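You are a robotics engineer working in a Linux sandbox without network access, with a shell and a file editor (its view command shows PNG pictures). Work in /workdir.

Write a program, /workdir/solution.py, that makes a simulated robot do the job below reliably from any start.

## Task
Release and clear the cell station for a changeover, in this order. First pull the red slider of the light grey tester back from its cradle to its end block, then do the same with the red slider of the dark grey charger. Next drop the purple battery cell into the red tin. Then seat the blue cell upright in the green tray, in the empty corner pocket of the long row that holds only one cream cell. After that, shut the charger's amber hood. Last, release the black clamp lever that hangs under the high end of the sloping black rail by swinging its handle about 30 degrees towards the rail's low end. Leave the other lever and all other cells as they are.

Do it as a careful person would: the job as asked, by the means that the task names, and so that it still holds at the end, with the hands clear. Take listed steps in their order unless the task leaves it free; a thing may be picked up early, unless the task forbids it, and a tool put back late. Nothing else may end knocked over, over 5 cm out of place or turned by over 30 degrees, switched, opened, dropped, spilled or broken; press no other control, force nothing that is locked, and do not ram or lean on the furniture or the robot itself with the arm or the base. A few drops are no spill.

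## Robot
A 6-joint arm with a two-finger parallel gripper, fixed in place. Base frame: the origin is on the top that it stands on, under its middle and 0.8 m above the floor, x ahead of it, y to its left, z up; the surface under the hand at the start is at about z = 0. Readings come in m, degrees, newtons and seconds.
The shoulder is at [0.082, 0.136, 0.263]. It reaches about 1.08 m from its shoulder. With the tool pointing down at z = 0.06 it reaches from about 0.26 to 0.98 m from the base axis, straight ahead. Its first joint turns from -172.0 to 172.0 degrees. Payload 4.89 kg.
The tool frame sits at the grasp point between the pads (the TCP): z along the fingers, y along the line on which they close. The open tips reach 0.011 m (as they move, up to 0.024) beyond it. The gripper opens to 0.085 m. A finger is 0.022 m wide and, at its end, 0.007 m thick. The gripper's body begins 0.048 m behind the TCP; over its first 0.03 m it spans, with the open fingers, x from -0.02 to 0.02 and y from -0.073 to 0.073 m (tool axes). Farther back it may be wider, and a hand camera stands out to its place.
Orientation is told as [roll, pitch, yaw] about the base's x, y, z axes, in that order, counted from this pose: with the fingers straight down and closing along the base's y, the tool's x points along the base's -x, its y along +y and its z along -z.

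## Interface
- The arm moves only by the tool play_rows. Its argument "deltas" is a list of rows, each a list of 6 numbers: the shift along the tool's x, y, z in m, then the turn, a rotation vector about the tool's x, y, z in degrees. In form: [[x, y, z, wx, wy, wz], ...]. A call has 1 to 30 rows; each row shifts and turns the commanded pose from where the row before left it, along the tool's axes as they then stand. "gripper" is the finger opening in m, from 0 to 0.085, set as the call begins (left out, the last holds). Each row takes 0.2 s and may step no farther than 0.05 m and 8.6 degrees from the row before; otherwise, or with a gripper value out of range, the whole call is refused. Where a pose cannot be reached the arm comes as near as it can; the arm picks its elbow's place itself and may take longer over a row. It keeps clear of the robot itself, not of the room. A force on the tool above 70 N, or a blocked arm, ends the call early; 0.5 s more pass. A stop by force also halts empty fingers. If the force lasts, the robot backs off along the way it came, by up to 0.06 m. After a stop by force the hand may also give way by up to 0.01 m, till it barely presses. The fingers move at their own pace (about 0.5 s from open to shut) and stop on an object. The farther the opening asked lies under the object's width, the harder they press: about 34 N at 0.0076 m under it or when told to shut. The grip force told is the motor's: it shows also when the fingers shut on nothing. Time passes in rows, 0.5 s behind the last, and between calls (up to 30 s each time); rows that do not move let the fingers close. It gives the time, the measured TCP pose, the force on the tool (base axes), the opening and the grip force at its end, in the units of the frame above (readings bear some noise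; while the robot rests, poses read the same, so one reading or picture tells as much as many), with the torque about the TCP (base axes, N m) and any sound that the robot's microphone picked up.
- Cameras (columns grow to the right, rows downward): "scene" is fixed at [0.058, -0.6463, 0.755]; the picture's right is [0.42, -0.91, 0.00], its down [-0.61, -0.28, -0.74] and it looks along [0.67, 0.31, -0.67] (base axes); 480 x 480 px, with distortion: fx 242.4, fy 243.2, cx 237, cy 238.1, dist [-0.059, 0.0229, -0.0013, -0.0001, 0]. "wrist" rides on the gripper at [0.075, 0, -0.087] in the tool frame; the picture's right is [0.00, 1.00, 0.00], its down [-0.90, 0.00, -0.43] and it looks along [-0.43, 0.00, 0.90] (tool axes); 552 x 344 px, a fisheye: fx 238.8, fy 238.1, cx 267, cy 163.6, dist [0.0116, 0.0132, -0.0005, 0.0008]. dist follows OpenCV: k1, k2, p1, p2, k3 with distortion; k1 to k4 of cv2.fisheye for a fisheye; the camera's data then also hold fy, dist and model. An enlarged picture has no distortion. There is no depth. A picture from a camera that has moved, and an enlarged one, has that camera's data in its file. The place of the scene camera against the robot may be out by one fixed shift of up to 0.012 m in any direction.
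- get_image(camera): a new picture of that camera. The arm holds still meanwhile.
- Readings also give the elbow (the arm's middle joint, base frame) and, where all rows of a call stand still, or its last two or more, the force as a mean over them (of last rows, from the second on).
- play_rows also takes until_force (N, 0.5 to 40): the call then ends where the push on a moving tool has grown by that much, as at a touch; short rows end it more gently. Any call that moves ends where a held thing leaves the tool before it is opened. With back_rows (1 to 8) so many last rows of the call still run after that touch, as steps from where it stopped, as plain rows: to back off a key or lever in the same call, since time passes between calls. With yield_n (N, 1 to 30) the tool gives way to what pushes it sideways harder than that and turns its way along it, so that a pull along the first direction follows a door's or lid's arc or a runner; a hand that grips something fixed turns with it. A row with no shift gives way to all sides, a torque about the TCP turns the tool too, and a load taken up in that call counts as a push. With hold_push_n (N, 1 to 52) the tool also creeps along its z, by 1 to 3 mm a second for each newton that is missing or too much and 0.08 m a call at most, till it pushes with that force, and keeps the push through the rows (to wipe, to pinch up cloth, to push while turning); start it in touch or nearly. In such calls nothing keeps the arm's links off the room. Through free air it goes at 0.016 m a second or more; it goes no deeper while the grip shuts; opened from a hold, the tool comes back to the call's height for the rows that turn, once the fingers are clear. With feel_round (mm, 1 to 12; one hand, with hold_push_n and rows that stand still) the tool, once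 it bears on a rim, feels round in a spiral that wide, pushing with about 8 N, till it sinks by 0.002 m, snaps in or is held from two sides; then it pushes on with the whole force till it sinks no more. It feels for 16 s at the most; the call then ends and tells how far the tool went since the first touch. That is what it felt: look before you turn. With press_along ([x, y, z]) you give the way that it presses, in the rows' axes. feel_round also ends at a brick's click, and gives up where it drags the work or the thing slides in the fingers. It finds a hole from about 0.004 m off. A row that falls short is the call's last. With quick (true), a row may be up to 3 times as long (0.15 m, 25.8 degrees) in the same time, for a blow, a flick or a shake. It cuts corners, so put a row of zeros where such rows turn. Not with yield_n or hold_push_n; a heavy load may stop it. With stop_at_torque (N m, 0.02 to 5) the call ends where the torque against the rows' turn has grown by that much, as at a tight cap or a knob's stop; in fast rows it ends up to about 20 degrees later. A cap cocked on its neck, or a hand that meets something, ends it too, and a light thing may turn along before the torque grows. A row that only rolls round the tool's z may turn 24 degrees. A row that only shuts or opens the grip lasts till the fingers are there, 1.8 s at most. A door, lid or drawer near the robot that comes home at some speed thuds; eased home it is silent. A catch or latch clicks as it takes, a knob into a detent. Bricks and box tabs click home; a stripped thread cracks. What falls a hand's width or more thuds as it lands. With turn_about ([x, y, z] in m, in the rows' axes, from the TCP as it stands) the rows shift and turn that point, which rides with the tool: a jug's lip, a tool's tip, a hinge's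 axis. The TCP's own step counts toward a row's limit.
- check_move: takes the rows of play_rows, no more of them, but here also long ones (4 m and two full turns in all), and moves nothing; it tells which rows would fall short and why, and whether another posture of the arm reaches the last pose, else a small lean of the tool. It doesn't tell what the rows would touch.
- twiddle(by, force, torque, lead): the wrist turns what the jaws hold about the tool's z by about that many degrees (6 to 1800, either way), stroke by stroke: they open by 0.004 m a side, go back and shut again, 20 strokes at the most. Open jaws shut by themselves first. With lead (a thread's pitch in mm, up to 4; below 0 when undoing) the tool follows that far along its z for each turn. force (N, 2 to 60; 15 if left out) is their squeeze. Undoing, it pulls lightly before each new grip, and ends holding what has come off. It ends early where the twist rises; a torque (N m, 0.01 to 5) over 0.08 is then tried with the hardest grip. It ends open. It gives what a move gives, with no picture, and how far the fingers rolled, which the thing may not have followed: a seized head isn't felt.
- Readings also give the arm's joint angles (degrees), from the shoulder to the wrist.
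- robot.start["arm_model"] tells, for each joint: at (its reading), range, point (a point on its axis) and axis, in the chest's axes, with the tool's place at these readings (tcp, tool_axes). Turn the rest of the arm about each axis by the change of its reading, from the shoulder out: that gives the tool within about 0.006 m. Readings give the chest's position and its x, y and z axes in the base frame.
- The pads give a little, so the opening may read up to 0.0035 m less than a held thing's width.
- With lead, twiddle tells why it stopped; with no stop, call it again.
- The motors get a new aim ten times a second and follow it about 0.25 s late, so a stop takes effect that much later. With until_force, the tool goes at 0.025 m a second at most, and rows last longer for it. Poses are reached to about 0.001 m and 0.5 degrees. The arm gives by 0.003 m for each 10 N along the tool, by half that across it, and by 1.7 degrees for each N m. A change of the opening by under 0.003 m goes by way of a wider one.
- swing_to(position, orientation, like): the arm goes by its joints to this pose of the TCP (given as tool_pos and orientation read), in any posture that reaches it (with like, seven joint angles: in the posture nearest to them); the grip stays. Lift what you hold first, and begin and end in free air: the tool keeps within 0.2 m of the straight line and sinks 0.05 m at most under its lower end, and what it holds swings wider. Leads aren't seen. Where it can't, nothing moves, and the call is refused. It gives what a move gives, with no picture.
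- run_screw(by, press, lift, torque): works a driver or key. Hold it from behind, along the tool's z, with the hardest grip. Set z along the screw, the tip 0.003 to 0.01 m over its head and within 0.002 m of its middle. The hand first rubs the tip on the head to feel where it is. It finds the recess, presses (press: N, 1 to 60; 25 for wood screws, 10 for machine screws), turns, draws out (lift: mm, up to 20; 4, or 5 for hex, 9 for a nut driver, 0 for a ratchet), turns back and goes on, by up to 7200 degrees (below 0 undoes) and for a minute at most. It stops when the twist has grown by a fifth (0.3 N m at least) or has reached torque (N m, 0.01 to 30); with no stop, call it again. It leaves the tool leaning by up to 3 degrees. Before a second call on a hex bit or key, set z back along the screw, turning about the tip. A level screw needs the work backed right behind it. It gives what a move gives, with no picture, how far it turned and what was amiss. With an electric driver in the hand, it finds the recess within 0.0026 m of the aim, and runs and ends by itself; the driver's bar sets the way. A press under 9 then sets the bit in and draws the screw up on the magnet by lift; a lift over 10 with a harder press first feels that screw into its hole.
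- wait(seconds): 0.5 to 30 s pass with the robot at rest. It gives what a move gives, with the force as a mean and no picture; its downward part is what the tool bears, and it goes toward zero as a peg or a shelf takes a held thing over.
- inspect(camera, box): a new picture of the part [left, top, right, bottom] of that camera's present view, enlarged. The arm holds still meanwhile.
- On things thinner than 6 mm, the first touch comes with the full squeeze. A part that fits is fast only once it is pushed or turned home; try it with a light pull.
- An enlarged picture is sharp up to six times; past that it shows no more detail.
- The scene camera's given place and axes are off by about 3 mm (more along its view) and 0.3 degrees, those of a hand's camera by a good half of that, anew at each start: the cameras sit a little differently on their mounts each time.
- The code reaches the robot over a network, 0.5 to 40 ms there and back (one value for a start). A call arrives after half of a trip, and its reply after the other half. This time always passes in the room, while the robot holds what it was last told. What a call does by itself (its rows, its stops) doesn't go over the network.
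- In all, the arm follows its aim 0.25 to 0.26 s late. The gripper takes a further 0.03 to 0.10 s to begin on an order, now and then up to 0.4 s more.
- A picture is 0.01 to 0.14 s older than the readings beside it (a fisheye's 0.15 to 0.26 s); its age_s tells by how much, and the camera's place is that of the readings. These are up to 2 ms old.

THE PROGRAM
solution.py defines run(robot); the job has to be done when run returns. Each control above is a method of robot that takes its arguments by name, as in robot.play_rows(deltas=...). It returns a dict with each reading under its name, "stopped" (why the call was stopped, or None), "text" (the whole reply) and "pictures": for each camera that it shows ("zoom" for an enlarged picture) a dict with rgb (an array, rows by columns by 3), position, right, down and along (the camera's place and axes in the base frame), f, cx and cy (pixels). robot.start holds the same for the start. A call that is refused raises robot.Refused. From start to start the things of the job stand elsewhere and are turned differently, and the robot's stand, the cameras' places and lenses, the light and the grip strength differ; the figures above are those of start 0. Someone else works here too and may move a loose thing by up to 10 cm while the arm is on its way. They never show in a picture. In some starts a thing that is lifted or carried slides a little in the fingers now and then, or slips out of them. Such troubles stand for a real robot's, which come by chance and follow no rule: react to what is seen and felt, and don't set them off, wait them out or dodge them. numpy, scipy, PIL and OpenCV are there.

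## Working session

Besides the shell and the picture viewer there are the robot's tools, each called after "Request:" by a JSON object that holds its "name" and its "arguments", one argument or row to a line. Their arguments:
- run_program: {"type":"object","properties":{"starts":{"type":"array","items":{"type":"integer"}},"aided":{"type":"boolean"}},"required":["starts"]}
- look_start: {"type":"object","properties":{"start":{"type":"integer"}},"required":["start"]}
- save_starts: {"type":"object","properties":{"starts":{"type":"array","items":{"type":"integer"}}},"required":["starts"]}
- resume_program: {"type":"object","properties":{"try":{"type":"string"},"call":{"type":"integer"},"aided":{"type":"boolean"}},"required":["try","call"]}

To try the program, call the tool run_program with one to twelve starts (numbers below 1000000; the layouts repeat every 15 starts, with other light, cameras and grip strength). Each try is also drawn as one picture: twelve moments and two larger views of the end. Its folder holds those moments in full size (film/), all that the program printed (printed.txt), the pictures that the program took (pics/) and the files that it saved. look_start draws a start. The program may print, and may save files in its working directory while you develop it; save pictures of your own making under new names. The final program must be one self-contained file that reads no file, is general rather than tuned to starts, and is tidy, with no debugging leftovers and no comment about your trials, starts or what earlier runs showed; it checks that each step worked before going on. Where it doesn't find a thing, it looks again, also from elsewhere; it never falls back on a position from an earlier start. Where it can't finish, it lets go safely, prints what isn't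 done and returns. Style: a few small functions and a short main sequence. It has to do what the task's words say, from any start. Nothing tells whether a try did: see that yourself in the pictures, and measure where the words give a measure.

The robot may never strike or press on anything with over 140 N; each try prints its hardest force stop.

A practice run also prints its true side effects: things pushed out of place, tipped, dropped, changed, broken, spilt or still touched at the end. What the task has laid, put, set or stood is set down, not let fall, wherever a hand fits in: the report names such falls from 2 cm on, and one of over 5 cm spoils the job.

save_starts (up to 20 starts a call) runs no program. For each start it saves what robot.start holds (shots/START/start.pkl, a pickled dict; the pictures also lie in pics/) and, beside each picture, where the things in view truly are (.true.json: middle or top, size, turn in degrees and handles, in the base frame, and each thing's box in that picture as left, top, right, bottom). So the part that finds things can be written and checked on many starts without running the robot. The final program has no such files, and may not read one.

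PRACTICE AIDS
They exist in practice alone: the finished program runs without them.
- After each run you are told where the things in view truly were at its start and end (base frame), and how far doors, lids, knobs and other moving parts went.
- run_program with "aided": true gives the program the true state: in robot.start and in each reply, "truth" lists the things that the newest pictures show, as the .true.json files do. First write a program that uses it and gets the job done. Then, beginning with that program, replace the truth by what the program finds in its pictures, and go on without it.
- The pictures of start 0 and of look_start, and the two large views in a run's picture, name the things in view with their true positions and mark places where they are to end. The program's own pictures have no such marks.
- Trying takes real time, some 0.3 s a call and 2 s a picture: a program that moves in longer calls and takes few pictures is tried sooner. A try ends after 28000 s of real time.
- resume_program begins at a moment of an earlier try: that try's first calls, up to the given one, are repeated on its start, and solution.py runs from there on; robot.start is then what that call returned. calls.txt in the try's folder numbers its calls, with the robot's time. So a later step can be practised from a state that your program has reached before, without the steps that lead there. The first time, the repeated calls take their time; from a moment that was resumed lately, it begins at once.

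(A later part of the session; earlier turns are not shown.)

View /tmp/a.png

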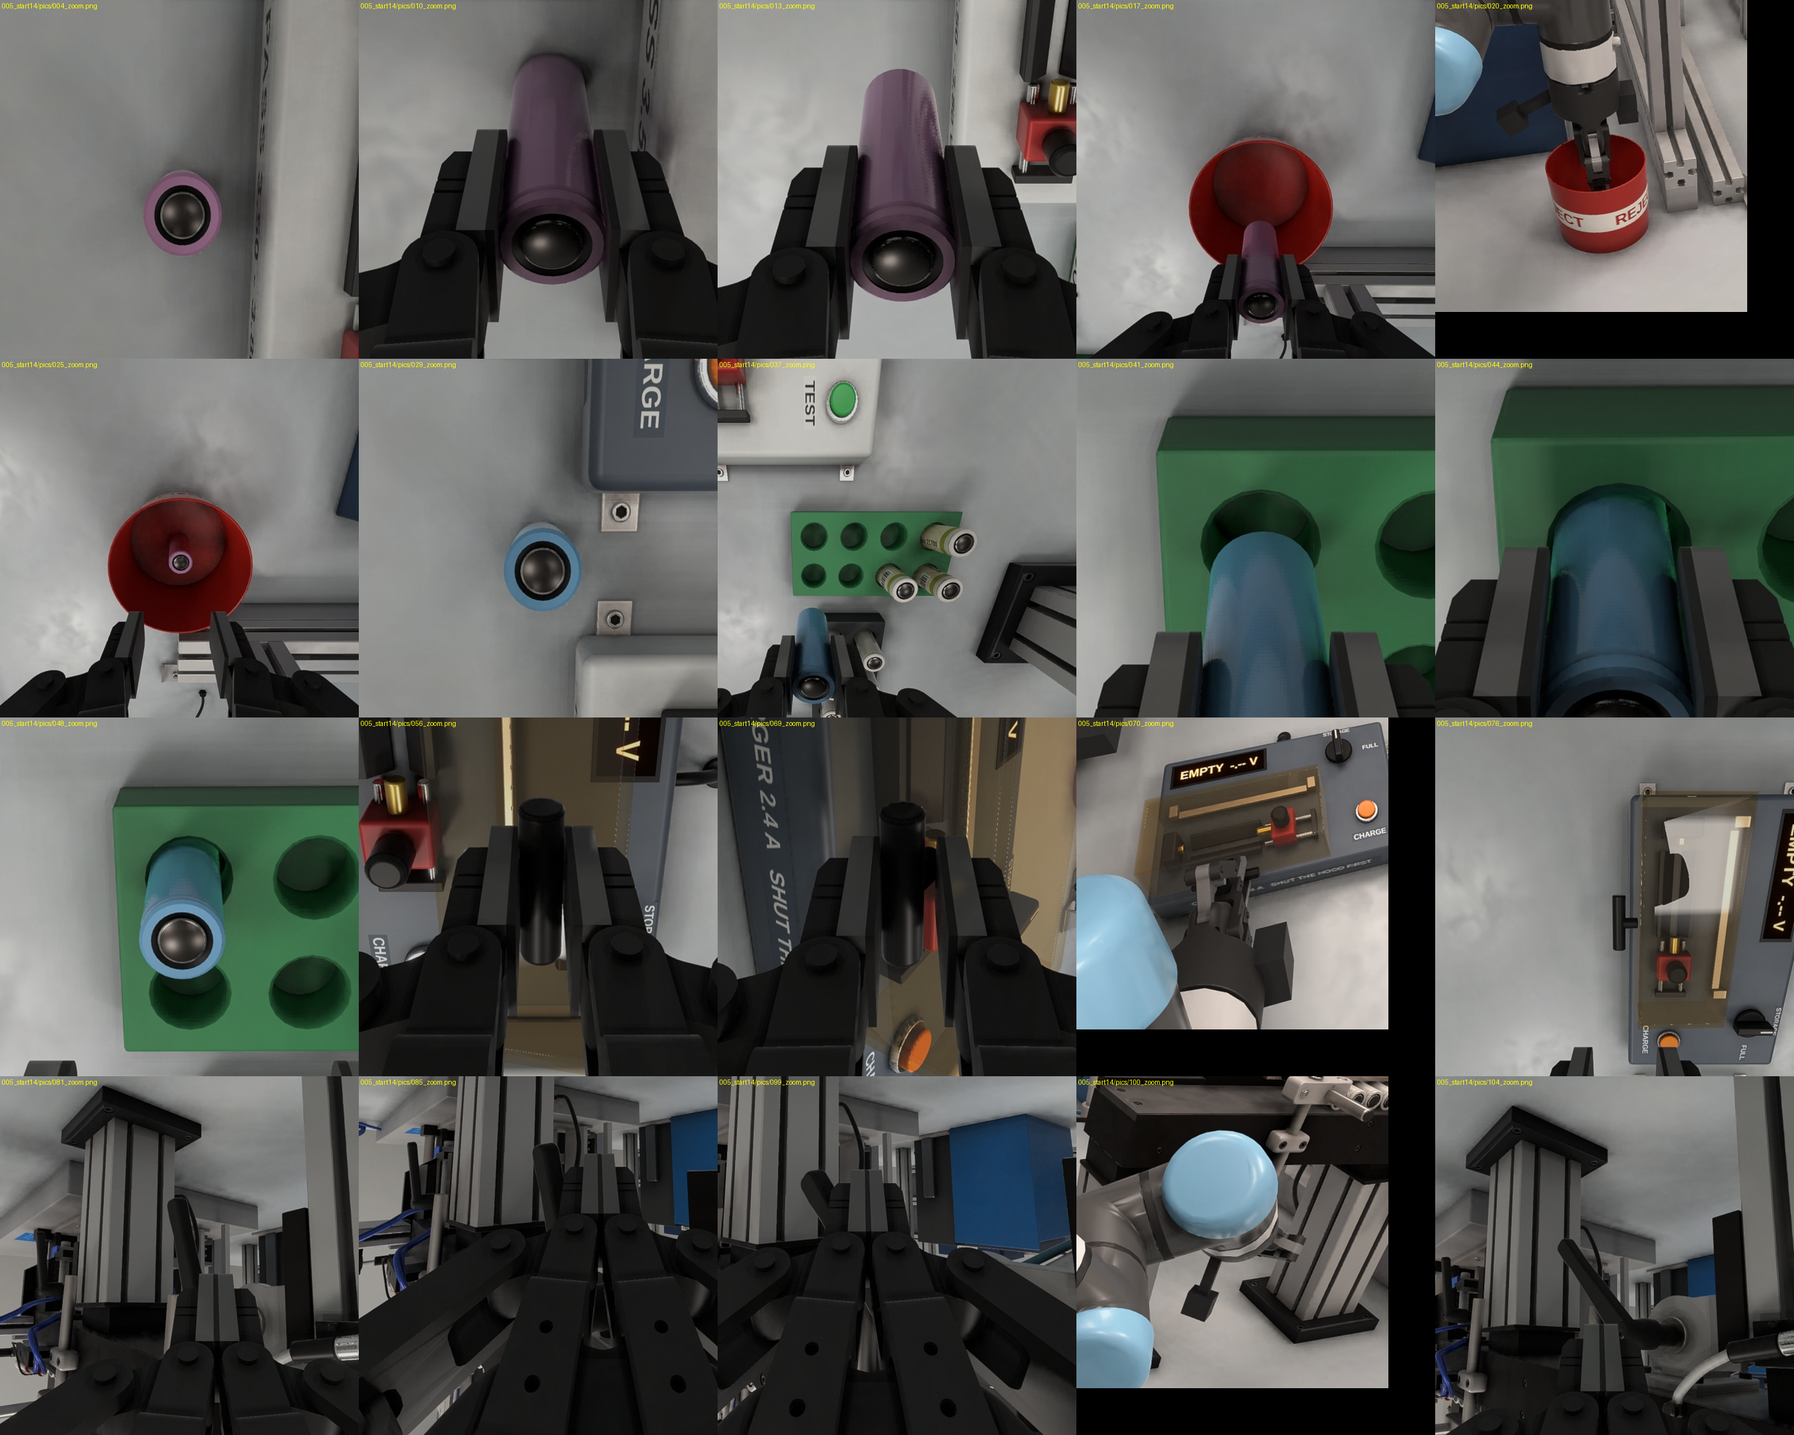

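```bash
cd /workdir/dev; cat > motion.py <<'EOF'
import cv2
import numpy as np
from scipy.optimize import least_squares
from scipy.spatial.transform import Rotation

UP = np.array([0.0, 0.0, 1.0])
FINGERS_DOWN = np.diag([-1.0, 1.0, -1.0])
TIP = 0.022

class Unfinished(Exception):
    pass

def unit(v):
    return np.asarray(v, float) / np.linalg.norm(v)

def turn(axes, angles):
    return Rotation.from_euler(axes, angles, degrees=True).as_matrix()

def wrap(angle):
    return (angle + 180) % 360 - 180

def bearing(v):
    return np.degrees(np.arctan2(v[1], v[0]))

def facing(heading, lean=0.0, roll=0.0):
    return turn("yxz", [-lean, roll, heading]) @ FINGERS_DOWN

def project(view, points):
    p = np.asarray(points) - view["position"]
    x, y, z = p @ view["right"], p @ view["down"], p @ view["along"]
    r = np.maximum(np.hypot(x, y), 1e-9)
    fisheye = view.get("model") == "fisheye"
    t = np.arctan2(r, z) if fisheye else np.minimum(r / np.maximum(z, 1e-6), 10)
    k = view.get("dist", [0, 0])
    scale = t * (1 + k[0] * t**2 + k[1] * t**4) / r
    return np.stack([view["cx"] + view["f"] * scale * x, view["cy"] + view.get("fy", view["f"]) * scale * y], -1)

class Hand:
    def __init__(self, robot):
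        self.robot = robot
        self.read(robot.start)
        self.aim = self.pos, self.rot
        self.lenses = robot.start["pictures"]
        w = self.lenses["wrist"]
        self.mount = {k: self.rot.T @ w[k] for k in ("right", "down", "along")}
        self.eye = self.rot.T @ (w["position"] - self.pos)
        self.axis = np.array(robot.start["arm_model"]["point"][0])

    def read(self, reply):
        self.last = reply
        self.pos = np.array(reply["tool_pos"])
        self.rot = turn("xyz", reply["orientation"]) @ FINGERS_DOWN
        self.gap = reply["finger_gap"]
        self.force = np.array(reply["wrist_force"])

    def ahead(self, pos):
        r = pos - self.axis
        return bearing(r) - np.degrees(np.arcsin(min(1, 0.134 / np.hypot(*r[:2]))))

    def heading(self, pos, rot):
        return self.ahead(pos) + wrap(bearing(rot[:, 1]) - 90 - self.ahead(pos))

    def path(self, start, end, step, angle=7.0):
        (p0, r0), (p1, r1) = start, end
        h0, h1 = self.heading(p0, r0), self.heading(p1, r1)
        level = turn("z", -h0) @ r0
        tilt = Rotation.from_matrix(level.T @ turn("z", -h1) @ r1).as_rotvec()
        n = max(np.linalg.norm(p1 - p0) / step, (abs(h1 - h0) + np.degrees(np.linalg.norm(tilt))) / angle)
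        pace = np.ones(int(n) + 1)
        if n > 2: pace = np.r_[0.3, 0.7, pace[1:], 0.6, 0.2]
        return [(p0 + s * (p1 - p0), turn("z", h0 + s * (h1 - h0)) @ level @ Rotation.from_rotvec(s * tilt).as_matrix()) for s in np.cumsum(pace) / pace.sum()]

    def rows(self, poses):
        return [[*map(float, r0.T @ (p1 - p0)), *map(float, Rotation.from_matrix(r0.T @ r1).as_rotvec(degrees=True))]
                for (p0, r0), (p1, r1) in zip([self.aim] + poses, poses)]

    def follow(self, poses, **options):
        for i in range(0, len(poses), 30):
            part = poses[i:i + 30]
            reply = self.robot.play_rows(deltas=self.rows(part), **options)
            self.read(reply)
            self.aim = part[-1]
            if reply["stopped"] or np.linalg.norm(self.pos - self.aim[0]) > 0.008:
                print('STOP', reply['stopped'], np.round(self.pos-self.aim[0],4))
                self.aim = self.pos, self.rot
                return False
        return True

    def move(self, pos, rot=None, step=0.04, **options):
        end = np.array(pos, float), self.aim[1] if rot is None else rot
        return self.follow(self.path(self.aim, end, step) + [end], **options)

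    def grip(self, gap):
        self.follow([self.aim], gripper=gap)

    def camera(self, name):
        if name == "scene":
            return self.lenses[name]
        return {**self.lenses[name], "position": self.pos + self.rot @ self.eye, **{k: self.rot @ v for k, v in self.mount.items()}}

    def picture(self, name="wrist"):
        r = self.robot.get_image(camera=name)
        self.truth = r.get('truth')
        return r["pictures"][name]

    def zoom(self, point, radius, name="wrist"):
        view = self.camera(name)
        size = np.array(view["rgb"].shape[1::-1])
        half = np.clip(view["f"] * radius / np.linalg.norm(point - view["position"]), 40, size.min() / 2)
        mid = np.clip(project(view, point), half, size - half)
        r = self.robot.inspect(camera=name, box=[int(v) for v in (*(mid - half), *(mid + half))])
        self.truth = r.get('truth')
        return r["pictures"]["zoom"]
EOF
cat > e5.py <<'EOF'
import pickle
def run(robot):
    T={t['name']:t for t in robot.start['truth']}
    a_=np.array(T['red tester probe']['centre']); b_=np.array(T['red charger probe']['centre'])
    yaw=round(bearing(a_-b_)/45)*45; Rz=turn('z',yaw); o=a_*[1,1,0]
    S=lambda *p: o+Rz@np.array(p,float)
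    h=Hand(robot); data=[]
    def keep(tag,v):
        for t in h.truth or []: T[t['name']]=t
        data.append(dict(tag=tag,view=v,truth=h.truth,pos=h.pos,rot=h.rot,gap=h.gap,o=o,yaw=yaw,T=dict(T)))
    def log(tag): print(tag,np.round(h.pos-h.aim[0],4),h.force,h.gap,h.last['joint angles'],[l for l in h.last['text'].split('\n') if 'heard' in l])
    def C(n): t=T[n]; return np.array(t.get('centre',t.get('top')))
    try:
        keep('scenezoom',h.zoom(S(-0.1,0,0.04),0.45,'scene'))
        s=Rz.T@(h.pos-o)
        if s[1]>0.15: h.move(S(min(s[0],-0.1),0.15,s[2]))
        h.move(S(-0.1,-0.05,0.35),facing(yaw+80)); log('survey'); keep('survey',h.picture())
        R=facing(yaw+85,12)
        for n,x,y in (('tester',0,0),('charger',-0.291,-0.004)):
            h.move(S(x,y-0.01,0.2),R,gripper=0.04); h.move(S(x,y-0.01,0.15)); keep(n+'0',h.zoom(S(x,y,0.06),0.04))
            h.move(S(x+0.002,y-0.003,0.091),step=0.01,until_force=5); h.grip(0.010); log('knob')
            h.move(h.aim[0]+Rz@[0.02,0,0],step=0.002,until_force=9); log('pulled'); print(Rz.T@(h.pos-o))
            h.grip(0.035); h.move(S(x+0.013,y-0.01,0.15)); keep(n+'1',h.zoom(S(x+0.013,y,0.06),0.04)); h.move(S(x,y-0.01,0.2))
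        def fetch(n):
            for k in range(3):
                c=C(n); hd=h.ahead(c)+8; r=np.hypot(*(c-h.axis)[:2]); lean=0 if r<0.84 else 20 if r<0.93 else 32
                other=C('blue returned cell' if 'purple' in n else 'purple returned cell')
                if np.linalg.norm((other-c)[:2])<0.07: hd=hd+(bearing(other-c)-hd+90)%180-90
                R=facing(hd,lean); d=turn('z',hd)[:,0]
                h.move([*(c[:2]+0.04*d[:2]*(r<0.84)),0.21],R,gripper=0.045); log('above'); keep(n[:4]+'0',h.zoom(c,0.07))
                if np.linalg.norm(C(n)-c)>0.005: print('MOVED',c,C(n)); continue
                h.move([*c[:2],0.066]-0.06*R[:,2]); keep(n[:4]+'1',h.zoom(c,0.05))
                if np.linalg.norm(C(n)-c)>0.005: print('MOVED',c,C(n)); continue
                h.move([*c[:2],0.066],step=0.01,until_force=5); h.grip(0.0); log('gripped')
                h.move([*c[:2],0.09]); keep(n[:4]+'held',h.zoom(h.pos-0.025*UP,0.05))
                return c
        c=fetch('purple returned cell'); h.move([*c[:2],0.225]); log('up')
        t=C('red reject tin'); h.move([*t[:2],0.225],facing(h.ahead(t)+0)); log('over'); keep('tin0',h.zoom(t,0.12)); keep('purpheld',h.zoom(h.pos-0.025*UP,0.05))
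        if np.linalg.norm(C('red reject tin')-t)>0.005: print('MOVED tin',t,C('red reject tin')); t=C('red reject tin'); h.move([*t[:2],0.225])
        h.move([*t[:2],0.15]); h.move([*t[:2],0.06],step=0.01,until_force=4); log('in'); h.grip(0.04); h.move([*t[:2],0.225]); keep('tin1',h.zoom(t,0.12))
        k=C('green finished tray pocket one')
        h.move(k+Rz@[0.019+0.06,0.04,0.2],facing(yaw-10,10)); keep('tray0',h.zoom(k+Rz@[0.019,0.057,0.02],0.12))
        c=fetch('blue returned cell'); h.move([*c[:2],0.17]); log('up')
        k=C('green finished tray pocket one')
        h.move([*k[:2],0.17],facing(yaw)); log('over'); keep('tray1',h.zoom(k+Rz@[0.019,0.057,0.02],0.12)); k=C('green finished tray pocket one')
        h.move([*k[:2],0.105],step=0.02); log('hover'); keep('tray2',h.zoom(k+0.04*UP,0.05)); keep('blueheld',h.zoom(h.pos-0.025*UP,0.05))
        for z in (0.100,0.096,0.092,0.088):
            h.move([*k[:2],z],step=0.002,until_force=4); log('z')
        h.move([*k[:2],0.06],step=0.004,until_force=4); log('seated'); print(h.pos-k); h.grip(0.04); h.move([*k[:2],0.15]); keep('tray3',h.zoom(k+0.04*UP,0.07))
        piv=np.array([-0.330,0.040,0.045])
        def bar(ang):
            t=np.radians(ang+16.6); return S(*(piv+0.0956*np.array([0,-np.cos(t),np.sin(t)])))
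        def hr(ang):
            R=facing(yaw,0,8+(80-ang)*0.75); return bar(ang)-0.015*R[:,2],R
        h.move([*k[:2],0.22]); p,R=hr(80)
        h.move(p-0.065*R[:,2],R,gripper=0.03); keep('hood0',h.zoom(bar(80),0.06)); keep('hoodscene0',h.zoom(bar(40),0.12,'scene'))
        h.move(p,step=0.01,until_force=5); h.grip(0.016); log('cage')
        h.follow([hr(a) for a in np.arange(76,7,-4)]); log('arc')
        h.follow([hr(a) for a in np.arange(7,-8,-0.7)],until_force=5); log('home'); print(Rz.T@(h.pos-hr(0)[0]))
        h.move(h.aim[0]+0.001*UP-0.05*h.rot[:,2],step=0.015); log('out'); keep('hood1',h.zoom(bar(0),0.06))
        h.move(bar(0)+Rz@[0,-0.03,0.12],facing(yaw,0,10),gripper=0.05); keep('hood2',h.zoom(bar(0),0.06))
        R=facing(yaw+40,60); tip=S(0.283,0.276,0.166); z=R[:,2]; L=S(0.31,0.27,0.19)
        h.move(S(0.1,0.05,0.25),facing(yaw+20,30),gripper=0.085)
        h.move(S(0.24,0.11,0.23),facing(yaw+50,55)); log('v0'); keep('lever0',h.zoom(L,0.09))
        h.move(tip-0.13*z,R); log('v1'); keep('lever1',h.zoom(L,0.09))
        h.grip(0.0); h.move(tip-TIP*z,step=0.01,until_force=5); log('lever')
        h.move(h.aim[0]+Rz@[0.055,0,0.008],step=0.003,until_force=16); log('pushed'); print(Rz.T@(h.pos+TIP*z-o))
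        h.move(h.aim[0]+Rz@[-0.012,0,-0.002]); h.move(tip-0.13*z,R); h.grip(0.085); keep('lever2',h.zoom(L,0.09))
        h.move(S(0.24,0.11,0.23),facing(yaw+50,55)); keep('lever3',h.zoom(L,0.09))
    finally:
        pickle.dump(data,open('data.pkl','wb'))
EOF
cat motion.py e5.py > ../solution.py
```

```text
(no output)
```

Request:
{"name": "run_program", "arguments": {
  "starts": [0,2,4,8],
  "aided": true
}}

```text
start 0: the program ran to its end; ended at 145 s after 91 calls; force stops 0; side effects: none; picture: runs/006_start0/film.png
truly, at the start (base frame, m): red tester probe middle [0.707, -0.328, 0.056], slid to 0.013 (shut 0.0, open 0.013); red charger probe middle [0.416, -0.332, 0.056], slid to 0.013 (shut 0.0, open 0.013); purple returned cell middle [0.864, -0.483, 0.035], turned -2.0 degrees; red reject tin middle [0.761, -0.045, 0.048], turned 154.0 degrees; blue returned cell middle [0.55, -0.435, 0.035], turned 0.0 degrees; green finished tray pocket one top [0.821, -0.317, 0.003], turned 0.0 degrees; amber charger hood middle [0.377, -0.268, 0.093], turned to 80.0 degrees (shut 0.0, open 80.0); left black clamp lever middle [1.014, -0.05, 0.209], turned to -0.0 degrees (shut 0.0, open 32.0)
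truly, at the end (base frame, m): red tester probe middle [0.72, -0.328, 0.056], slid to 0.0 (shut 0.0, open 0.013); red charger probe middle [0.429, -0.332, 0.056], slid to 0.0002 (shut 0.0, open 0.013); red reject tin middle [0.761, -0.044, 0.048], turned 154.0 degrees; blue returned cell middle [0.819, -0.318, 0.038], turned 45.0 degrees; green finished tray pocket one top [0.82, -0.317, 0.003], turned 0.0 degrees; amber charger hood middle [0.377, -0.332, 0.073], turned to -0.0 degrees (shut 0.0, open 80.0); left black clamp lever middle [1.025, -0.05, 0.213], turned to 32.0 degrees (shut 0.0, open 32.0); new cell middle [0.933, -0.258, 0.038], turned -141.0 degrees; new cell middle [0.971, -0.258, 0.038], turned 136.0 degrees; new cell middle [0.933, -0.296, 0.038], turned -20.0 degrees; new cell middle [0.971, -0.296, 0.038], turned -176.0 degrees; labelled cell middle [0.859, -0.203, 0.038], turned -47.0 degrees; labelled cell middle [0.859, -0.241, 0.038], turned -72.0 degrees; new cell middle [1.009, -0.296, 0.038], turned -9.0 degrees; black infeed tray middle [0.99, -0.277, 0.013], turned 0.0 degrees; labelled cell middle [0.821, -0.203, 0.038], turned 63.0 degrees
truly, parts that move: red tester probe slides from 0 (shut) to 13 (open) mm: 13 at the start, 0 to 13 on the way, 0 at the end; red charger probe slides from 0 (shut) to 13 (open) mm: 13 at the start, 0.2 to 13 on the way, 0.2 at the end; amber charger hood turns from 0 (shut) to 80 (open) degrees: 80 at the start, -0 to 80 on the way, -0 at the end; left black clamp lever turns from 0 (shut) to 32 (open) degrees: -0 at the start, -0 to 32 on the way, 32 at the end; green test button slides from 0 (shut) to 3 (open) mm: -0 at the start, -0 to -0 on the way, -0 at the end; black charge dial turns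 from 0 (shut) to 90 (open) degrees: 0 at the start, 0 to 0 on the way, 0 at the end; orange charge button slides from 0 (shut) to 3 (open) mm: -0 at the start, -0 to -0 on the way, -0 at the end; charger contact pin slides from 0 (shut) to 4 (open) mm: -0 at the start, -0 to -0 on the way, -0 at the end
0. 0.] [ 0.3 -0.4  1.3] 0.0213 [-14.5, 43.9, 0.0, 87.5, 131.6, 90.1, 0.2] []
above [-0.0004 -0.0028 -0.0023] [0.2 0.6 0.9] 0.0447 [-53.1, 32.9, 0.0, 82.8, 115.6, 90.0, -7.9] []
gripped [ 0.0004 -0.0011  0.0002] [ 0.2 -0.9  0.2] 0.0213 [-53.4, 39.6, 0.0, 96.5, 135.9, 90.0, -8.2] []
up [-0.0004 -0.0004 -0.0006] [-0.2  0.3 -1. ] 0.0213 [-53.4, 30.5, 0.0, 93.2, 123.6, 90.0, -8.3] []
over [-0.0008  0.0012 -0.0009] [ 0.   0.4 -0.2] 0.0213 [-32.0, 52.3, 0.0, 54.2, 106.5, 89.9, -32.1] []
hover [-0.001  -0.0019 -0.001 ] [-0.2  0.  -0.3] 0.0213 [-32.1, 56.1, 0.0, 56.9, 113.0, 89.9, -32.3] []
z [-0.001  -0.0006 -0.0001] [ 0.7  0.7 -0.9] 0.0213 [-32.1, 56.3, 0.0, 57.3, 113.6, 89.9, -32.2] []
z [-0.0003 -0.0005  0.0005] [-0.1  0.5 -0.5] 0.0213 [-32.0, 56.6, 0.0, 57.2, 113.8, 89.9, -32.2] []
z [-0.0006 -0.0001 -0.0002] [ 0.2  0.4 -0.1] 0.0213 [-32.0, 56.9, 0.0, 57.5, 114.3, 89.9, -32.2] []
z [-0.0003 -0.0014  0.0001] [-0.6  0.2 -1.4] 0.0213 [-32.1, 57.2, 0.0, 57.3, 114.5, 89.9, -32.2] []
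STOP stopped in row 8: the force on the tool changed by as much as was asked; the commanded pose now lies on the row's line, as far along as the tool got [-0.0006 -0.0009  0.0092]
seated [0. 0. 0.] [-0.4 -0.4 -1.1] 0.0213 [-32.1, 58.5, 0.0, 57.9, 116.3, 89.9, -32.2] []
[-0.0006 -0.0009  0.0662]
cage [ 0.0001  0.0008 -0.0006] [ 0.8 -0.7 -0.1] 0.016 [-62.0, 6.8, 0.0, 128.5, 128.1, 86.3, -61.9] []
arc [-0.0004  0.0012 -0.    ] [-0.8 -0.9  1. ] 0.016 [-73.6, 48.2, 0.0, 81.9, 69.4, 75.6, -82.0] []
STOP stopped in row 15: the force on the tool changed by as much as was asked; the commanded pose now lies on the row's line, as far along as the tool got [0.0004 0.0038 0.0123]
home [0. 0. 0.] [0.  0.6 1.9] 0.0164 [-74.0, 54.8, 0.0, 75.4, 61.6, 75.0, -84.2] []
[ 0.0004      0.0004234  -0.00163091]
out [-0.0011  0.0015 -0.0004] [-0.9 -0.9  0.2] 0.0164 [-75.0, 57.9, 0.0, 65.5, 54.8, 76.0, -84.6] []
v0 [ 0.0007 -0.0011  0.0008] [ 0.7 -0.6 -0.4] 0.0848 [-35.1, 59.0, 0.0, 49.6, 115.7, 35.3, -81.1] []
v1 [ 0.0004 -0.0026  0.0014] [ 0.3 -0.9 -0.4] 0.0848 [-31.6, 49.0, 0.0, 78.5, 156.5, 34.5, -56.0] []
lever [ 0.0014 -0.0001  0.0021] [-0.8  0.  -0.5] 0.0001 [-24.7, 61.1, 0.0, 64.7, 162.6, 38.2, -46.3] []
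STOP stopped in row 20: the force on the tool changed by as much as was asked; the commanded pose now lies on the row's line, as far along as the tool got [-0.011  -0.0009 -0.0025]
pushed [0. 0. 0.] [-2.3  2.  -1.4] 0.0001 [-23.5, 66.8, 0.0, 51.9, 155.8, 38.7, -45.0] []
[0.32699511 0.27514675 0.1715    ]

start 2: the program crashed; ended at 95 s after 73 calls; force stops 0; side effects: charger hood is still touched; picture: runs/006_start2/film.png
truly, at the start (base frame, m): red tester probe middle [0.268, -0.732, 0.056], slid to 0.013 (shut 0.0, open 0.013); red charger probe middle [0.06, -0.529, 0.056], slid to 0.013 (shut 0.0, open 0.013); purple returned cell middle [-0.064, -0.746, 0.035], turned -90.0 degrees; red reject tin middle [0.395, -0.517, 0.048], turned -176.0 degrees; blue returned cell middle [0.09, -0.688, 0.035], turned -45.0 degrees; green finished tray pocket one top [0.365, -0.796, 0.003], turned -45.0 degrees; amber charger hood middle [0.077, -0.456, 0.093], turned to 80.0 degrees (shut 0.0, open 80.0); left black clamp lever middle [0.682, -0.752, 0.209], turned to -0.0 degrees (shut 0.0, open 32.0)
truly, at the end (base frame, m): red tester probe middle [0.278, -0.741, 0.056], slid to 0.0 (shut 0.0, open 0.013); red charger probe middle [0.069, -0.538, 0.056], slid to 0.0001 (shut 0.0, open 0.013); purple returned cell middle [-0.064, -0.746, 0.035], turned -90.0 degrees; red reject tin middle [0.391, -0.419, 0.048], turned -178.0 degrees; blue returned cell middle [0.364, -0.796, 0.038], turned 1.0 degrees; green finished tray pocket one top [0.365, -0.796, 0.003], turned -45.0 degrees; amber charger hood middle [0.071, -0.463, 0.096], turned to 69.6 degrees (shut 0.0, open 80.0); left black clamp lever middle [0.682, -0.752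, 0.209], turned to -0.0 degrees (shut 0.0, open 32.0); charger contact pin middle [-0.008, -0.462, 0.054], slid to -0.0 (shut 0.0, open 0.004); black charge dial middle [0.159, -0.517, 0.049], turned to 0.0 degrees (shut 0.0, open 90.0); orange charge button middle [0.119, -0.585, 0.045], slid to -0.0 (shut 0.0, open 0.003)
truly, parts that move: red tester probe slides from 0 (shut) to 13 (open) mm: 13 at the start, 0 to 13 on the way, 0 at the end; red charger probe slides from 0 (shut) to 13 (open) mm: 13 at the start, 0.1 to 13 on the way, 0.1 at the end; amber charger hood turns from 0 (shut) to 80 (open) degrees: 80 at the start, 69.6 to 80 on the way, 69.6 at the end; left black clamp lever turns from 0 (shut) to 32 (open) degrees: -0 at the start, -0 to -0 on the way, -0 at the end; black charge dial turns from 0 (shut) to 90 (open) degrees: 0 at the start, 0 to 0 on the way, 0 at the end; orange charge button slides from 0 (shut) to 3 (open) mm: -0 at the start, -0 to -0 on the way, -0 at the end; charger contact pin slides from 0 (shut) to 4 (open) mm: -0 at the start, -0 to -0 on the way, -0 at the end; green test button slides from 0 (shut) to 3 (open) mm: -0 at the start, -0 to -0 on the way, -0 at the end
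.0015] [ 0.2  0.2 -0.7] 0.0 [-69.8, 36.3, 0.0, 104.0, 140.2, 89.7, -0.2] []
above [-0.0017 -0.0005 -0.0002] [ 0.5  0.  -0.2] 0.0449 [-98.5, 36.7, 0.0, 76.1, 113.0, 89.7, -7.9] []
gripped [-0.0007  0.      0.0002] [-0.4 -0.3  0.5] 0.0212 [-98.9, 42.7, 0.0, 90.4, 133.2, 89.7, -8.0] []
up [-0.0009  0.0002 -0.0005] [ 0.9  0.1 -1. ] 0.0212 [-98.8, 34.4, 0.0, 86.6, 120.8, 90.0, -7.9] []
over [-0.0014 -0.0006  0.0007] [-0.3 -0.5 -1.2] 0.0212 [-78.3, 57.5, 0.0, 44.0, 101.4, 89.6, -33.0] []
hover [-0.0016 -0.0005  0.0006] [-0.4  0.4 -1.4] 0.0212 [-78.3, 60.6, 0.0, 47.8, 108.2, 89.6, -33.0] []
z [-0.0016 -0.0005  0.0012] [-0.9 -0.3  0.2] 0.0212 [-78.3, 60.8, 0.0, 48.0, 108.7, 89.6, -33.0] []
z [-0.0014  0.      0.0005] [0.6 0.6 0.2] 0.0212 [-78.3, 61.1, 0.0, 48.2, 109.1, 89.6, -33.0] []
z [-0.0013 -0.0001  0.0009] [ 0.1  0.5 -0.7] 0.0212 [-78.3, 61.3, 0.0, 48.3, 109.5, 89.6, -33.0] []
STOP stopped in row 5: the force on the tool changed by as much as was asked; the commanded pose now lies on the row's line, as far along as the tool got [-0.0012 -0.0004  0.0041]
z [0. 0. 0.] [-0.2  0.7  0.5] 0.0212 [-78.3, 61.4, 0.0, 48.3, 109.5, 89.6, -33.0] []
STOP stopped in row 3: the force on the tool changed by as much as was asked; the commanded pose now lies on the row's line, as far along as the tool got [-0.001  -0.0004  0.0315]
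seated [0. 0. 0.] [-0.6  0.1 -0.8] 0.0212 [-78.3, 61.5, 0.0, 48.2, 109.5, 89.6, -33.0] []
[-0.001  -0.0004  0.0885]
cage [-0.0013 -0.0014  0.0006] [ 0.2 -0.5  0.3] 0.0162 [-107.8, 11.9, 0.0, 122.0, 127.1, 86.4, -63.0] []
STOP None [0.0606 0.0609 0.0636]
arc [0. 0. 0.] [1.  0.6 0.6] 0.0163 [-110.6, 16.6, 0.0, 114.4, 116.0, 83.3, -66.5] []
Traceback (most recent call last):
  File "solution.py", line 172, in run
    h.follow([hr(a) for a in np.arange(7,-8,-0.7)],until_force=5); log('home'); print(Rz.T@(h.pos-hr(0)[0]))
    ~~~~~~~~^^^^^^^^^^^^^^^^^^^^^^^^^^^^^^^^^^^^^^^^^^^^^^^^^^^^^
  File "solution.py", line 80, in follow
    reply = self.robot.play_rows(deltas=self.rows(part), **options)
Refused: row 1 steps farther than a row can; nothing moved

start 4: the program ran to its end; ended at 142 s after 91 calls; force stops 0; side effects: none; picture: runs/006_start4/film.png
truly, at the start (base frame, m): red tester probe middle [0.607, -0.328, 0.056], slid to 0.013 (shut 0.0, open 0.013); red charger probe middle [0.316, -0.332, 0.056], slid to 0.013 (shut 0.0, open 0.013); purple returned cell middle [0.399, -0.47, 0.035], turned -152.0 degrees; red reject tin middle [0.361, -0.111, 0.048], turned 161.0 degrees; blue returned cell middle [0.45, -0.495, 0.035], turned 0.0 degrees; green finished tray pocket one top [0.721, -0.377, 0.003], turned 0.0 degrees; amber charger hood middle [0.277, -0.268, 0.093], turned to 80.0 degrees (shut 0.0, open 80.0); left black clamp lever middle [0.914, -0.05, 0.209], turned to -0.0 degrees (shut 0.0, open 32.0); green test button middle [0.628, -0.247, 0.045], slid to -0.0 (shut 0.0, open 0.003); black charge dial middle [0.378, -0.253, 0.049], turned to 0.0 degrees (shut 0.0, open 90.0); orange charge button middle [0.398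, -0.33, 0.045], slid to -0.0 (shut 0.0, open 0.003); labelled cell middle [0.721, -0.263, 0.038], turned 63.0 degrees
truly, at the end (base frame, m): red tester probe middle [0.62, -0.328, 0.056], slid to 0.0001 (shut 0.0, open 0.013); red charger probe middle [0.329, -0.332, 0.056], slid to 0.0002 (shut 0.0, open 0.013); purple returned cell middle [0.36, -0.112, 0.039], turned -171.0 degrees; red reject tin middle [0.361, -0.111, 0.048], turned 161.0 degrees; blue returned cell middle [0.72, -0.377, 0.038], turned 59.0 degrees; green finished tray pocket one top [0.721, -0.377, 0.003], turned 0.0 degrees; amber charger hood middle [0.277, -0.332, 0.073], turned to -0.0 degrees (shut 0.0, open 80.0); left black clamp lever middle [0.925, -0.05, 0.213], turned to 32.0 degrees (shut 0.0, open 32.0); labelled cell middle [0.759, -0.263, 0.038], turned -46.0 degrees; new cell middle [0.833, -0.318, 0.038], turned -141.0 degrees; new cell middle [0.871, -0.318, 0.038], turned 136.0 degrees; labelled cell middle [0.759, -0.301, 0.038], turned -71.0 degrees; labelled cell middle [0.721, -0.263, 0.038], turned 63.0 degrees; new cell middle [0.833, -0.356, 0.038], turned -20.0 degrees; new cell middle [0.909, -0.356, 0.038], turned -9.0 degrees; black infeed tray middle [0.89, -0.337, 0.013], turned 0.0 degrees
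truly, parts that move: red tester probe slides from 0 (shut) to 13 (open) mm: 13 at the start, 0.1 to 13 on the way, 0.1 at the end; red charger probe slides from 0 (shut) to 13 (open) mm: 13 at the start, 0.2 to 13 on the way, 0.2 at the end; amber charger hood turns from 0 (shut) to 80 (open) degrees: 80 at the start, -0 to 80 on the way, -0 at the end; left black clamp lever turns from 0 (shut) to 32 (open) degrees: -0 at the start, -0 to 32 on the way, 32 at the end; green test button slides from 0 (shut) to 3 (open) mm: -0 at the start, -0 to -0 on the way, -0 at the end; black charge dial turns from 0 (shut) to 90 (open) degrees: 0 at the start, 0 to 0 on the way, 0 at the end; orange charge button slides from 0 (shut) to 3 (open) mm: -0 at the start, -0 to -0 on the way, -0 at the end; top left drawer slides from 0 (shut) to 380 (open) mm: 0 at the start, 0 to 0 on the way, 0 at the end
, 29.1, 0.0, 88.3, 117.5, 89.9, -7.7] []
gripped [-0.0001  0.0012  0.0008] [-0.4 -0.2  0.9] 0.0211 [-64.0, 36.9, 0.0, 101.7, 138.6, 89.9, -8.1] []
up [0.0001 0.0008 0.002 ] [-0.3  0.6 -0.3] 0.0211 [-64.1, 27.4, 0.0, 98.0, 125.4, 89.9, -8.1] []
over [0.0015 0.0023 0.0013] [-0.7  0.3 -1.1] 0.0211 [-39.7, 43.2, 0.0, 70.9, 114.2, 89.8, -39.8] []
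hover [0.0004 0.0004 0.0023] [ 1.1 -0.1 -0.2] 0.0211 [-39.8, 47.3, 0.0, 73.7, 121.1, 89.8, -39.9] []
z [0.     0.001  0.0017] [-0.2 -0.1 -0.6] 0.0211 [-39.8, 47.7, 0.0, 73.9, 121.7, 89.8, -39.9] []
z [0.0001 0.0012 0.0024] [-0.2 -0.4 -0.5] 0.0211 [-39.8, 47.9, 0.0, 74.0, 122.0, 89.8, -39.9] []
z [0.0006 0.0006 0.0013] [ 0.  -0.8 -1.5] 0.0211 [-39.8, 48.4, 0.0, 74.0, 122.5, 89.8, -39.9] []
STOP stopped in row 4: the force on the tool changed by as much as was asked; the commanded pose now lies on the row's line, as far along as the tool got [0.0006 0.0005 0.0049]
z [0. 0. 0.] [ 0.3 -0.2  1.4] 0.0211 [-39.8, 48.4, 0.0, 74.0, 122.6, 89.8, -39.9] []
STOP stopped in row 3: the force on the tool changed by as much as was asked; the commanded pose now lies on the row's line, as far along as the tool got [0.0007 0.0005 0.0329]
seated [0. 0. 0.] [ 0.7 -0.4  0.4] 0.0211 [-39.8, 48.4, 0.0, 74.0, 122.5, 89.8, -39.9] []
[0.0007 0.0005 0.0899]
cage [0.0005 0.0005 0.0018] [ 0.5  0.3 -0.8] 0.0157 [-75.7, -2.6, 0.0, 137.8, 127.5, 88.1, -75.6] []
arc [-0.0003  0.0019  0.0012] [ 0.3 -1.7  0.3] 0.0157 [-82.2, 44.1, 0.0, 90.2, 72.5, 83.2, -86.2] []
STOP stopped in row 17: the force on the tool changed by as much as was asked; the commanded pose now lies on the row's line, as far along as the tool got [-0.0014  0.0029  0.0116]
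home [0. 0. 0.] [-0.9 -0.4  1.3] 0.0157 [-82.6, 51.6, 0.0, 83.2, 64.4, 83.1, -87.4] []
[-0.0014     -0.0004766  -0.00233091]
out [0.0014 0.0011 0.0001] [-0.4  0.   0.1] 0.0157 [-82.9, 54.7, 0.0, 73.2, 57.5, 83.5, -87.5] []
v0 [ 0.0008 -0.0018 -0.0001] [-0.4  0.3  0.1] 0.0847 [-39.5, 45.6, 0.0, 73.8, 120.4, 35.1, -88.9] []
v1 [ 0.0008 -0.0014 -0.0008] [-0.6 -0.5  0.1] 0.0847 [-36.1, 38.2, 0.0, 98.2, 158.9, 32.8, -63.5] []
lever [-0.0002 -0.0017 -0.0009] [ 0.   0.  -0.1] 0.0 [-28.3, 50.1, 0.0, 88.1, 170.7, 36.4, -51.4] []
STOP stopped in row 19: the force on the tool changed by as much as was asked; the commanded pose now lies on the row's line, as far along as the tool got [-0.0104 -0.0001 -0.0028]
pushed [0. 0. 0.] [-3.2  0.5 -1.3] 0.0 [-26.5, 54.1, 0.0, 78.5, 166.8, 37.4, -49.0] []
[0.32759511 0.27594675 0.1712    ]

start 8: the program ran to its end; ended at 141 s after 91 calls; force stops 0; side effects: none; picture: runs/006_start8/film.png
truly, at the start (base frame, m): red tester probe middle [0.707, -0.378, 0.056], slid to 0.013 (shut 0.0, open 0.013); red charger probe middle [0.416, -0.382, 0.056], slid to 0.013 (shut 0.0, open 0.013); purple returned cell middle [0.899, -0.514, 0.035], turned -178.0 degrees; red reject tin middle [0.558, -0.151, 0.048], turned -146.0 degrees; blue returned cell middle [0.55, -0.443, 0.035], turned 0.0 degrees; green finished tray pocket one top [0.821, -0.325, 0.003], turned 0.0 degrees; amber charger hood middle [0.377, -0.318, 0.093], turned to 80.0 degrees (shut 0.0, open 80.0); left black clamp lever middle [1.014, -0.1, 0.209], turned to -0.0 degrees (shut 0.0, open 32.0); labelled cell middle [0.821, -0.211, 0.038], turned 63.0 degrees; green test button middle [0.728, -0.297, 0.045], slid to -0.0 (shut 0.0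, open 0.003); labelled cell middle [0.859, -0.211, 0.038], turned -46.0 degrees; black charge dial middle [0.478, -0.303, 0.049], turned to 0.0 degrees (shut 0.0, open 90.0); labelled cell middle [0.859, -0.249, 0.038], turned -71.0 degrees; green finished tray middle [0.84, -0.268, 0.013], turned 0.0 degrees
truly, at the end (base frame, m): red tester probe middle [0.72, -0.378, 0.056], slid to -0.0 (shut 0.0, open 0.013); red charger probe middle [0.429, -0.382, 0.056], slid to 0.0001 (shut 0.0, open 0.013); red reject tin middle [0.558, -0.151, 0.048], turned -146.0 degrees; blue returned cell middle [0.821, -0.325, 0.038], turned 45.0 degrees; green finished tray pocket one top [0.821, -0.325, 0.003], turned 0.0 degrees; amber charger hood middle [0.377, -0.382, 0.073], turned to -0.0 degrees (shut 0.0, open 80.0); left black clamp lever middle [1.025, -0.1, 0.213], turned to 32.0 degrees (shut 0.0, open 32.0); new cell middle [0.933, -0.266, 0.038], turned -141.0 degrees; new cell middle [0.971, -0.266, 0.038], turned 136.0 degrees; new cell middle [0.933, -0.304, 0.038], turned -20.0 degrees; new cell middle [0.971, -0.304, 0.038], turned -176.0 degrees; new cell middle [1.009, -0.304, 0.038], turned -9.0 degrees; labelled cell middle [0.859, -0.249, 0.038], turned -71.0 degrees; labelled cell middle [0.859, -0.211, 0.038], turned -46.0 degrees; new cell middle [1.047, -0.304, 0.038], turned 29.0 degrees; black infeed tray middle [0.99, -0.285, 0.013], turned 0.0 degrees
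truly, parts that move: red tester probe slides from 0 (shut) to 13 (open) mm: 13 at the start, 0 to 13 on the way, -0 at the end; red charger probe slides from 0 (shut) to 13 (open) mm: 13 at the start, 0.1 to 13 on the way, 0.1 at the end; amber charger hood turns from 0 (shut) to 80 (open) degrees: 80 at the start, -0 to 80 on the way, -0 at the end; left black clamp lever turns from 0 (shut) to 32 (open) degrees: -0 at the start, -0 to 32 on the way, 32 at the end; green test button slides from 0 (shut) to 3 (open) mm: -0 at the start, -0 to -0 on the way, -0 at the end; black charge dial turns from 0 (shut) to 90 (open) degrees: 0 at the start, 0 to 0 on the way, 0 at the end; orange charge button slides from 0 (shut) to 3 (open) mm: -0 at the start, -0 to -0 on the way, -0 at the end; charger contact pin slides from 0 (shut) to 4 (open) mm: -0 at the start, -0 to -0 on the way, -0 at the end
 -1.2] 0.0214 [-53.8, 31.0, 0.0, 92.0, 123.2, 90.0, -7.9] []
over [-0.0006 -0.0009 -0.0008] [ 0.4  0.  -0.6] 0.0214 [-32.4, 53.0, 0.0, 53.0, 106.0, 90.2, -32.1] []
hover [-0.0021  0.0006  0.0002] [0.1 0.2 0.2] 0.0214 [-32.4, 56.2, 0.0, 56.7, 112.9, 90.3, -32.0] []
z [0.0006 0.0007 0.001 ] [ 0.2  0.2 -0.6] 0.0214 [-32.3, 56.8, 0.0, 56.1, 113.0, 90.3, -31.9] []
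z [-0.0005 -0.0008  0.0003] [-0.6  0.5 -0.7] 0.0214 [-32.4, 57.0, 0.0, 56.4, 113.5, 90.3, -32.0] []
STOP stopped in row 7: the force on the tool changed by as much as was asked; the commanded pose now lies on the row's line, as far along as the tool got [ 0.     -0.0008  0.002 ]
z [0. 0. 0.] [-0.1 -0.2 -1.5] 0.0214 [-32.4, 57.3, 0.0, 56.3, 113.6, 90.2, -32.0] []
STOP stopped in row 4: the force on the tool changed by as much as was asked; the commanded pose now lies on the row's line, as far along as the tool got [ 0.0003 -0.0009  0.0063]
z [0. 0. 0.] [ 0.  -0.5  0.4] 0.0214 [-32.4, 57.3, 0.0, 56.2, 113.6, 90.3, -32.0] []
STOP stopped in row 9: the force on the tool changed by as much as was asked; the commanded pose now lies on the row's line, as far along as the tool got [0.0003 0.0006 0.012 ]
seated [0. 0. 0.] [-0.6  0.2  0.9] 0.0214 [-32.3, 58.7, 0.0, 57.0, 115.8, 90.3, -31.9] []
[0.0003 0.0006 0.069 ]
cage [-0.0009 -0.0019  0.0006] [-0.1 -0.7 -0.3] 0.0161 [-65.3, 11.1, 0.0, 122.9, 126.9, 86.5, -65.4] []
arc [-0.0005 -0.0006 -0.0008] [-1.3  0.1 -0.5] 0.0161 [-74.7, 53.6, 0.0, 71.1, 63.6, 76.7, -82.8] []
STOP stopped in row 14: the force on the tool changed by as much as was asked; the commanded pose now lies on the row's line, as far along as the tool got [-0.0008  0.0016  0.0126]
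home [0. 0. 0.] [ 0.7 -0.3  0.6] 0.0161 [-75.3, 59.7, 0.0, 64.4, 56.2, 76.0, -84.4] []
[-0.0008     -0.0017766  -0.00133091]
out [ 0.0002 -0.     -0.0011] [0.  0.3 0.3] 0.0161 [-76.2, 64.4, 0.0, 51.6, 47.6, 76.7, -85.2] []
v0 [-0.0018  0.0039  0.0011] [-0.5  1.5 -1.1] 0.0852 [-37.7, 62.0, 0.0, 42.6, 107.6, 34.7, -86.2] []
v1 [-0.0007  0.004   0.0022] [-0.6 -0.8  0.3] 0.0852 [-34.5, 49.9, 0.0, 75.1, 149.5, 32.9, -61.4] []
lever [-0.0001  0.0039  0.0036] [0.1 0.2 0.8] 0.0004 [-27.8, 61.6, 0.0, 62.3, 156.8, 36.2, -51.1] []
STOP stopped in row 19: the force on the tool changed by as much as was asked; the commanded pose now lies on the row's line, as far along as the tool got [-0.0133  0.0033  0.0008]
pushed [0. 0. 0.] [-2.   0.1 -0.1] 0.0004 [-26.5, 67.3, 0.0, 49.6, 151.3, 36.9, -49.2] []
[0.32469511 0.27934675 0.1748    ]
```

```bash
cd /workdir; head -22 runs/006_start2/printed.txt | cut -c1-220; ls runs/006_start2; tail -4 runs/006_start2/calls.txt
```

```text
survey [-0.0007 -0.0007 -0.0006] [-0.2  0.2  0.9] 0.0857 [-92.7, 28.6, 0.0, 67.8, 96.1, 89.9, -127.7] []
knob [-0.0005  0.      0.0001] [-0.7 -1.   0.2] 0.0159 [-87.5, 51.3, 0.0, 67.4, 111.3, 80.3, -128.0] []
STOP stopped in row 11: the force on the tool changed by as much as was asked; the commanded pose now lies on the row's line, as far along as the tool got [-0.006   0.0057 -0.0001]
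pulled [0. 0. 0.] [-0.5 -0.6  0.8] 0.0159 [-86.9, 52.7, 0.0, 64.6, 109.8, 80.4, -127.4] []
[ 0.01371787 -0.00325269  0.0909    ]
knob [-0.001  -0.0011 -0.0016] [ 0.4 -0.6 -0.4] 0.0158 [-107.8, 27.4, 0.0, 111.8, 129.3, 83.6, -148.5] []
STOP stopped in row 10: the force on the tool changed by as much as was asked; the commanded pose now lies on the row's line, as far along as the tool got [-0.007   0.0051 -0.0014]
pulled [0. 0. 0.] [ 0.1  0.2 -0.6] 0.0158 [-106.7, 28.2, 0.0, 110.4, 128.7, 83.5, -147.4] []
[-0.27761012 -0.00834386  0.0896    ]
STOP None [ 0.1168  0.2335 -0.0096]
above [0. 0. 0.] [ 0.1 -0.2 -0.8] 0.0454 [-108.8, 18.4, 0.0, 104.5, 114.6, 83.0, -140.7] []
STOP None [0.1088 0.1945 0.0743]
STOP None [0.1088 0.1945 0.1343]
gripped [0. 0. 0.] [0.  0.7 0.3] 0.0 [-108.8, 18.4, 0.0, 104.6, 114.6, 83.0, -140.8] []
STOP None [0.1088 0.1945 0.1103]
STOP None [ 0.1088  0.1945 -0.0247]
up [0. 0. 0.] [-0.8  0.3  0.4] 0.0 [-108.8, 18.4, 0.0, 104.6, 114.6, 83.0, -140.8] []
over [ 0.0001 -0.0009  0.0002] [ 0.7 -0.3 -0.2] 0.0 [-69.8, 22.0, 0.0, 96.9, 118.8, 89.7, -0.2] []
in [-0.0004 -0.001   0.0015] [ 0.2  0.2 -0.7] 0.0 [-69.8, 36.3, 0.0, 104.0, 140.2, 89.7, -0.2] []
above [-0.0017 -0.0005 -0.0002] [ 0.5  0.  -0.2] 0.0449 [-98.5, 36.7, 0.0, 76.1, 113.0, 89.7, -7.9] []
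gripped [-0.0007  0.      0.0002] [-0.4 -0.3  0.5] 0.0212 [-98.9, 42.7, 0.0, 90.4, 133.2, 89.7, -8.0] []
up [-0.0009  0.0002 -0.0005] [ 0.9  0.1 -1. ] 0.0212 [-98.8, 34.4, 0.0, 86.6, 120.8, 90.0, -7.9] []
calls.txt
data.pkl
film
film.png
pics
printed.txt
solution.py
69 89.5 s inspect
70 93.0 s play_rows
71 94.0 s play_rows
72 95.3 s play_rows
```

View /workdir/runs/006_start2/film.png

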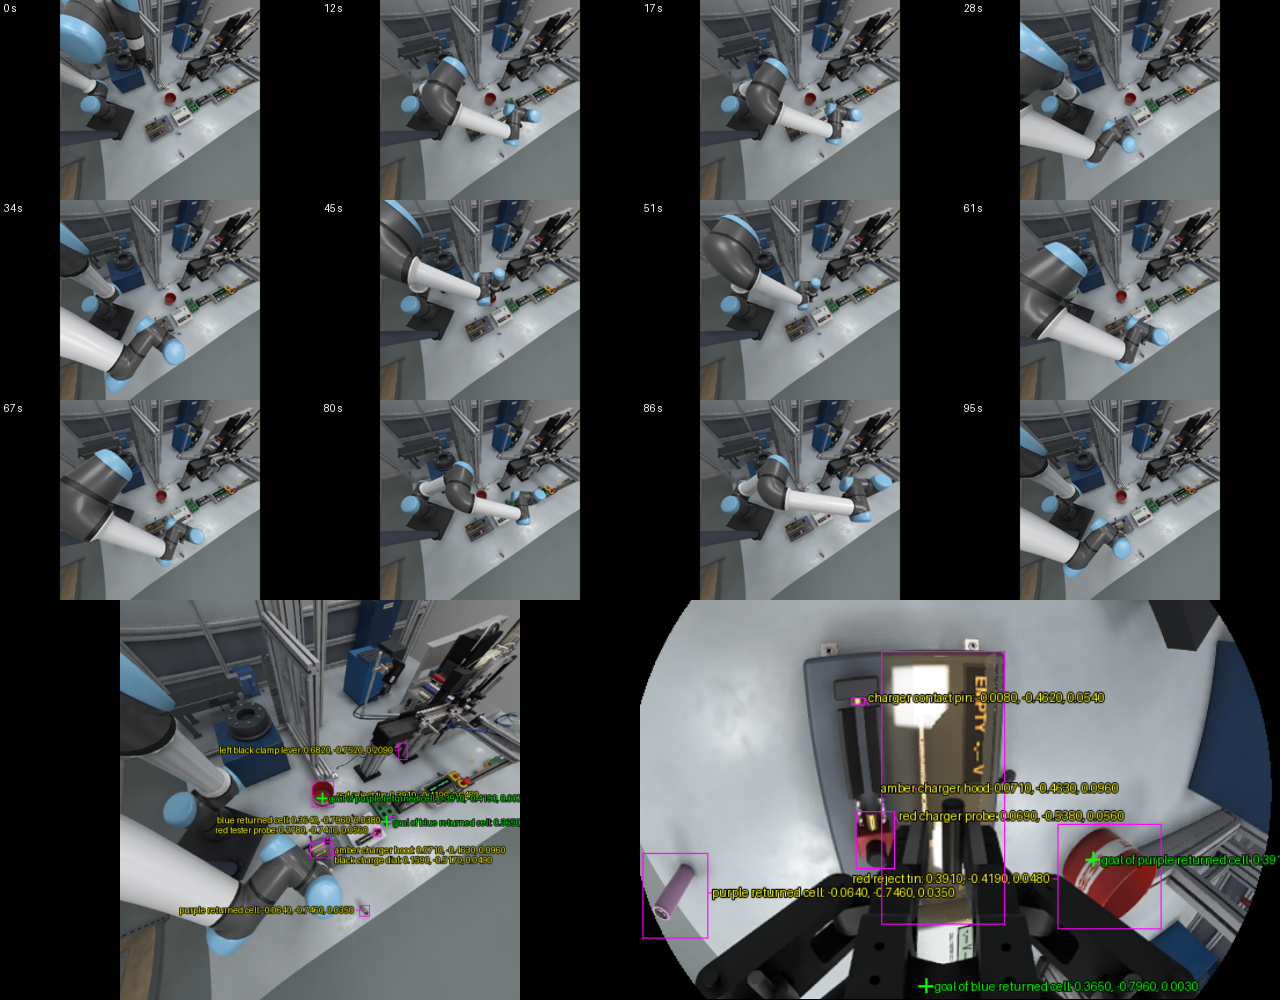

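```bash
cd /workdir/dev; cat > e6.py <<'EOF'
def run(robot):
    T={t['name']:t for t in robot.start['truth']}
    a_=np.array(T['red tester probe']['centre']); b_=np.array(T['red charger probe']['centre'])
    yaw=round(bearing(a_-b_)/45)*45; Rz=turn('z',yaw); o=a_*[1,1,0]
    S=lambda *p: o+Rz@np.array(p,float)
    h=Hand(robot)
    f=open('log.txt','w')
    h.move(S(-0.1,-0.05,0.3),facing(yaw))
    c=np.array(T['purple returned cell']['centre'])
    for z in (0.21,0.066):
      for dh,lean in ((8,0),(8,30),(-40,30),(-80,30),(-80,50),(60,30)):
        p=np.array([c[0],c[1],z]); R=facing(h.ahead(c)+dh,lean)
        r=robot.check_move(deltas=h.rows(h.path(h.aim,(p,R),0.06,12)))
        print(z,dh,lean,r['text'][:420],file=f)
    print(r.keys(),file=f)
    h.move([0.25,-0.45,0.3],facing(-150,30)); h.picture()
    h.move([0.25,-0.35,0.3],facing(-170,50)); h.picture()
    h.move([0.30,-0.30,0.4],facing(-170,70)); h.picture()
EOF
cat motion.py e6.py > ../solution.py
```

```text
(no output)
```

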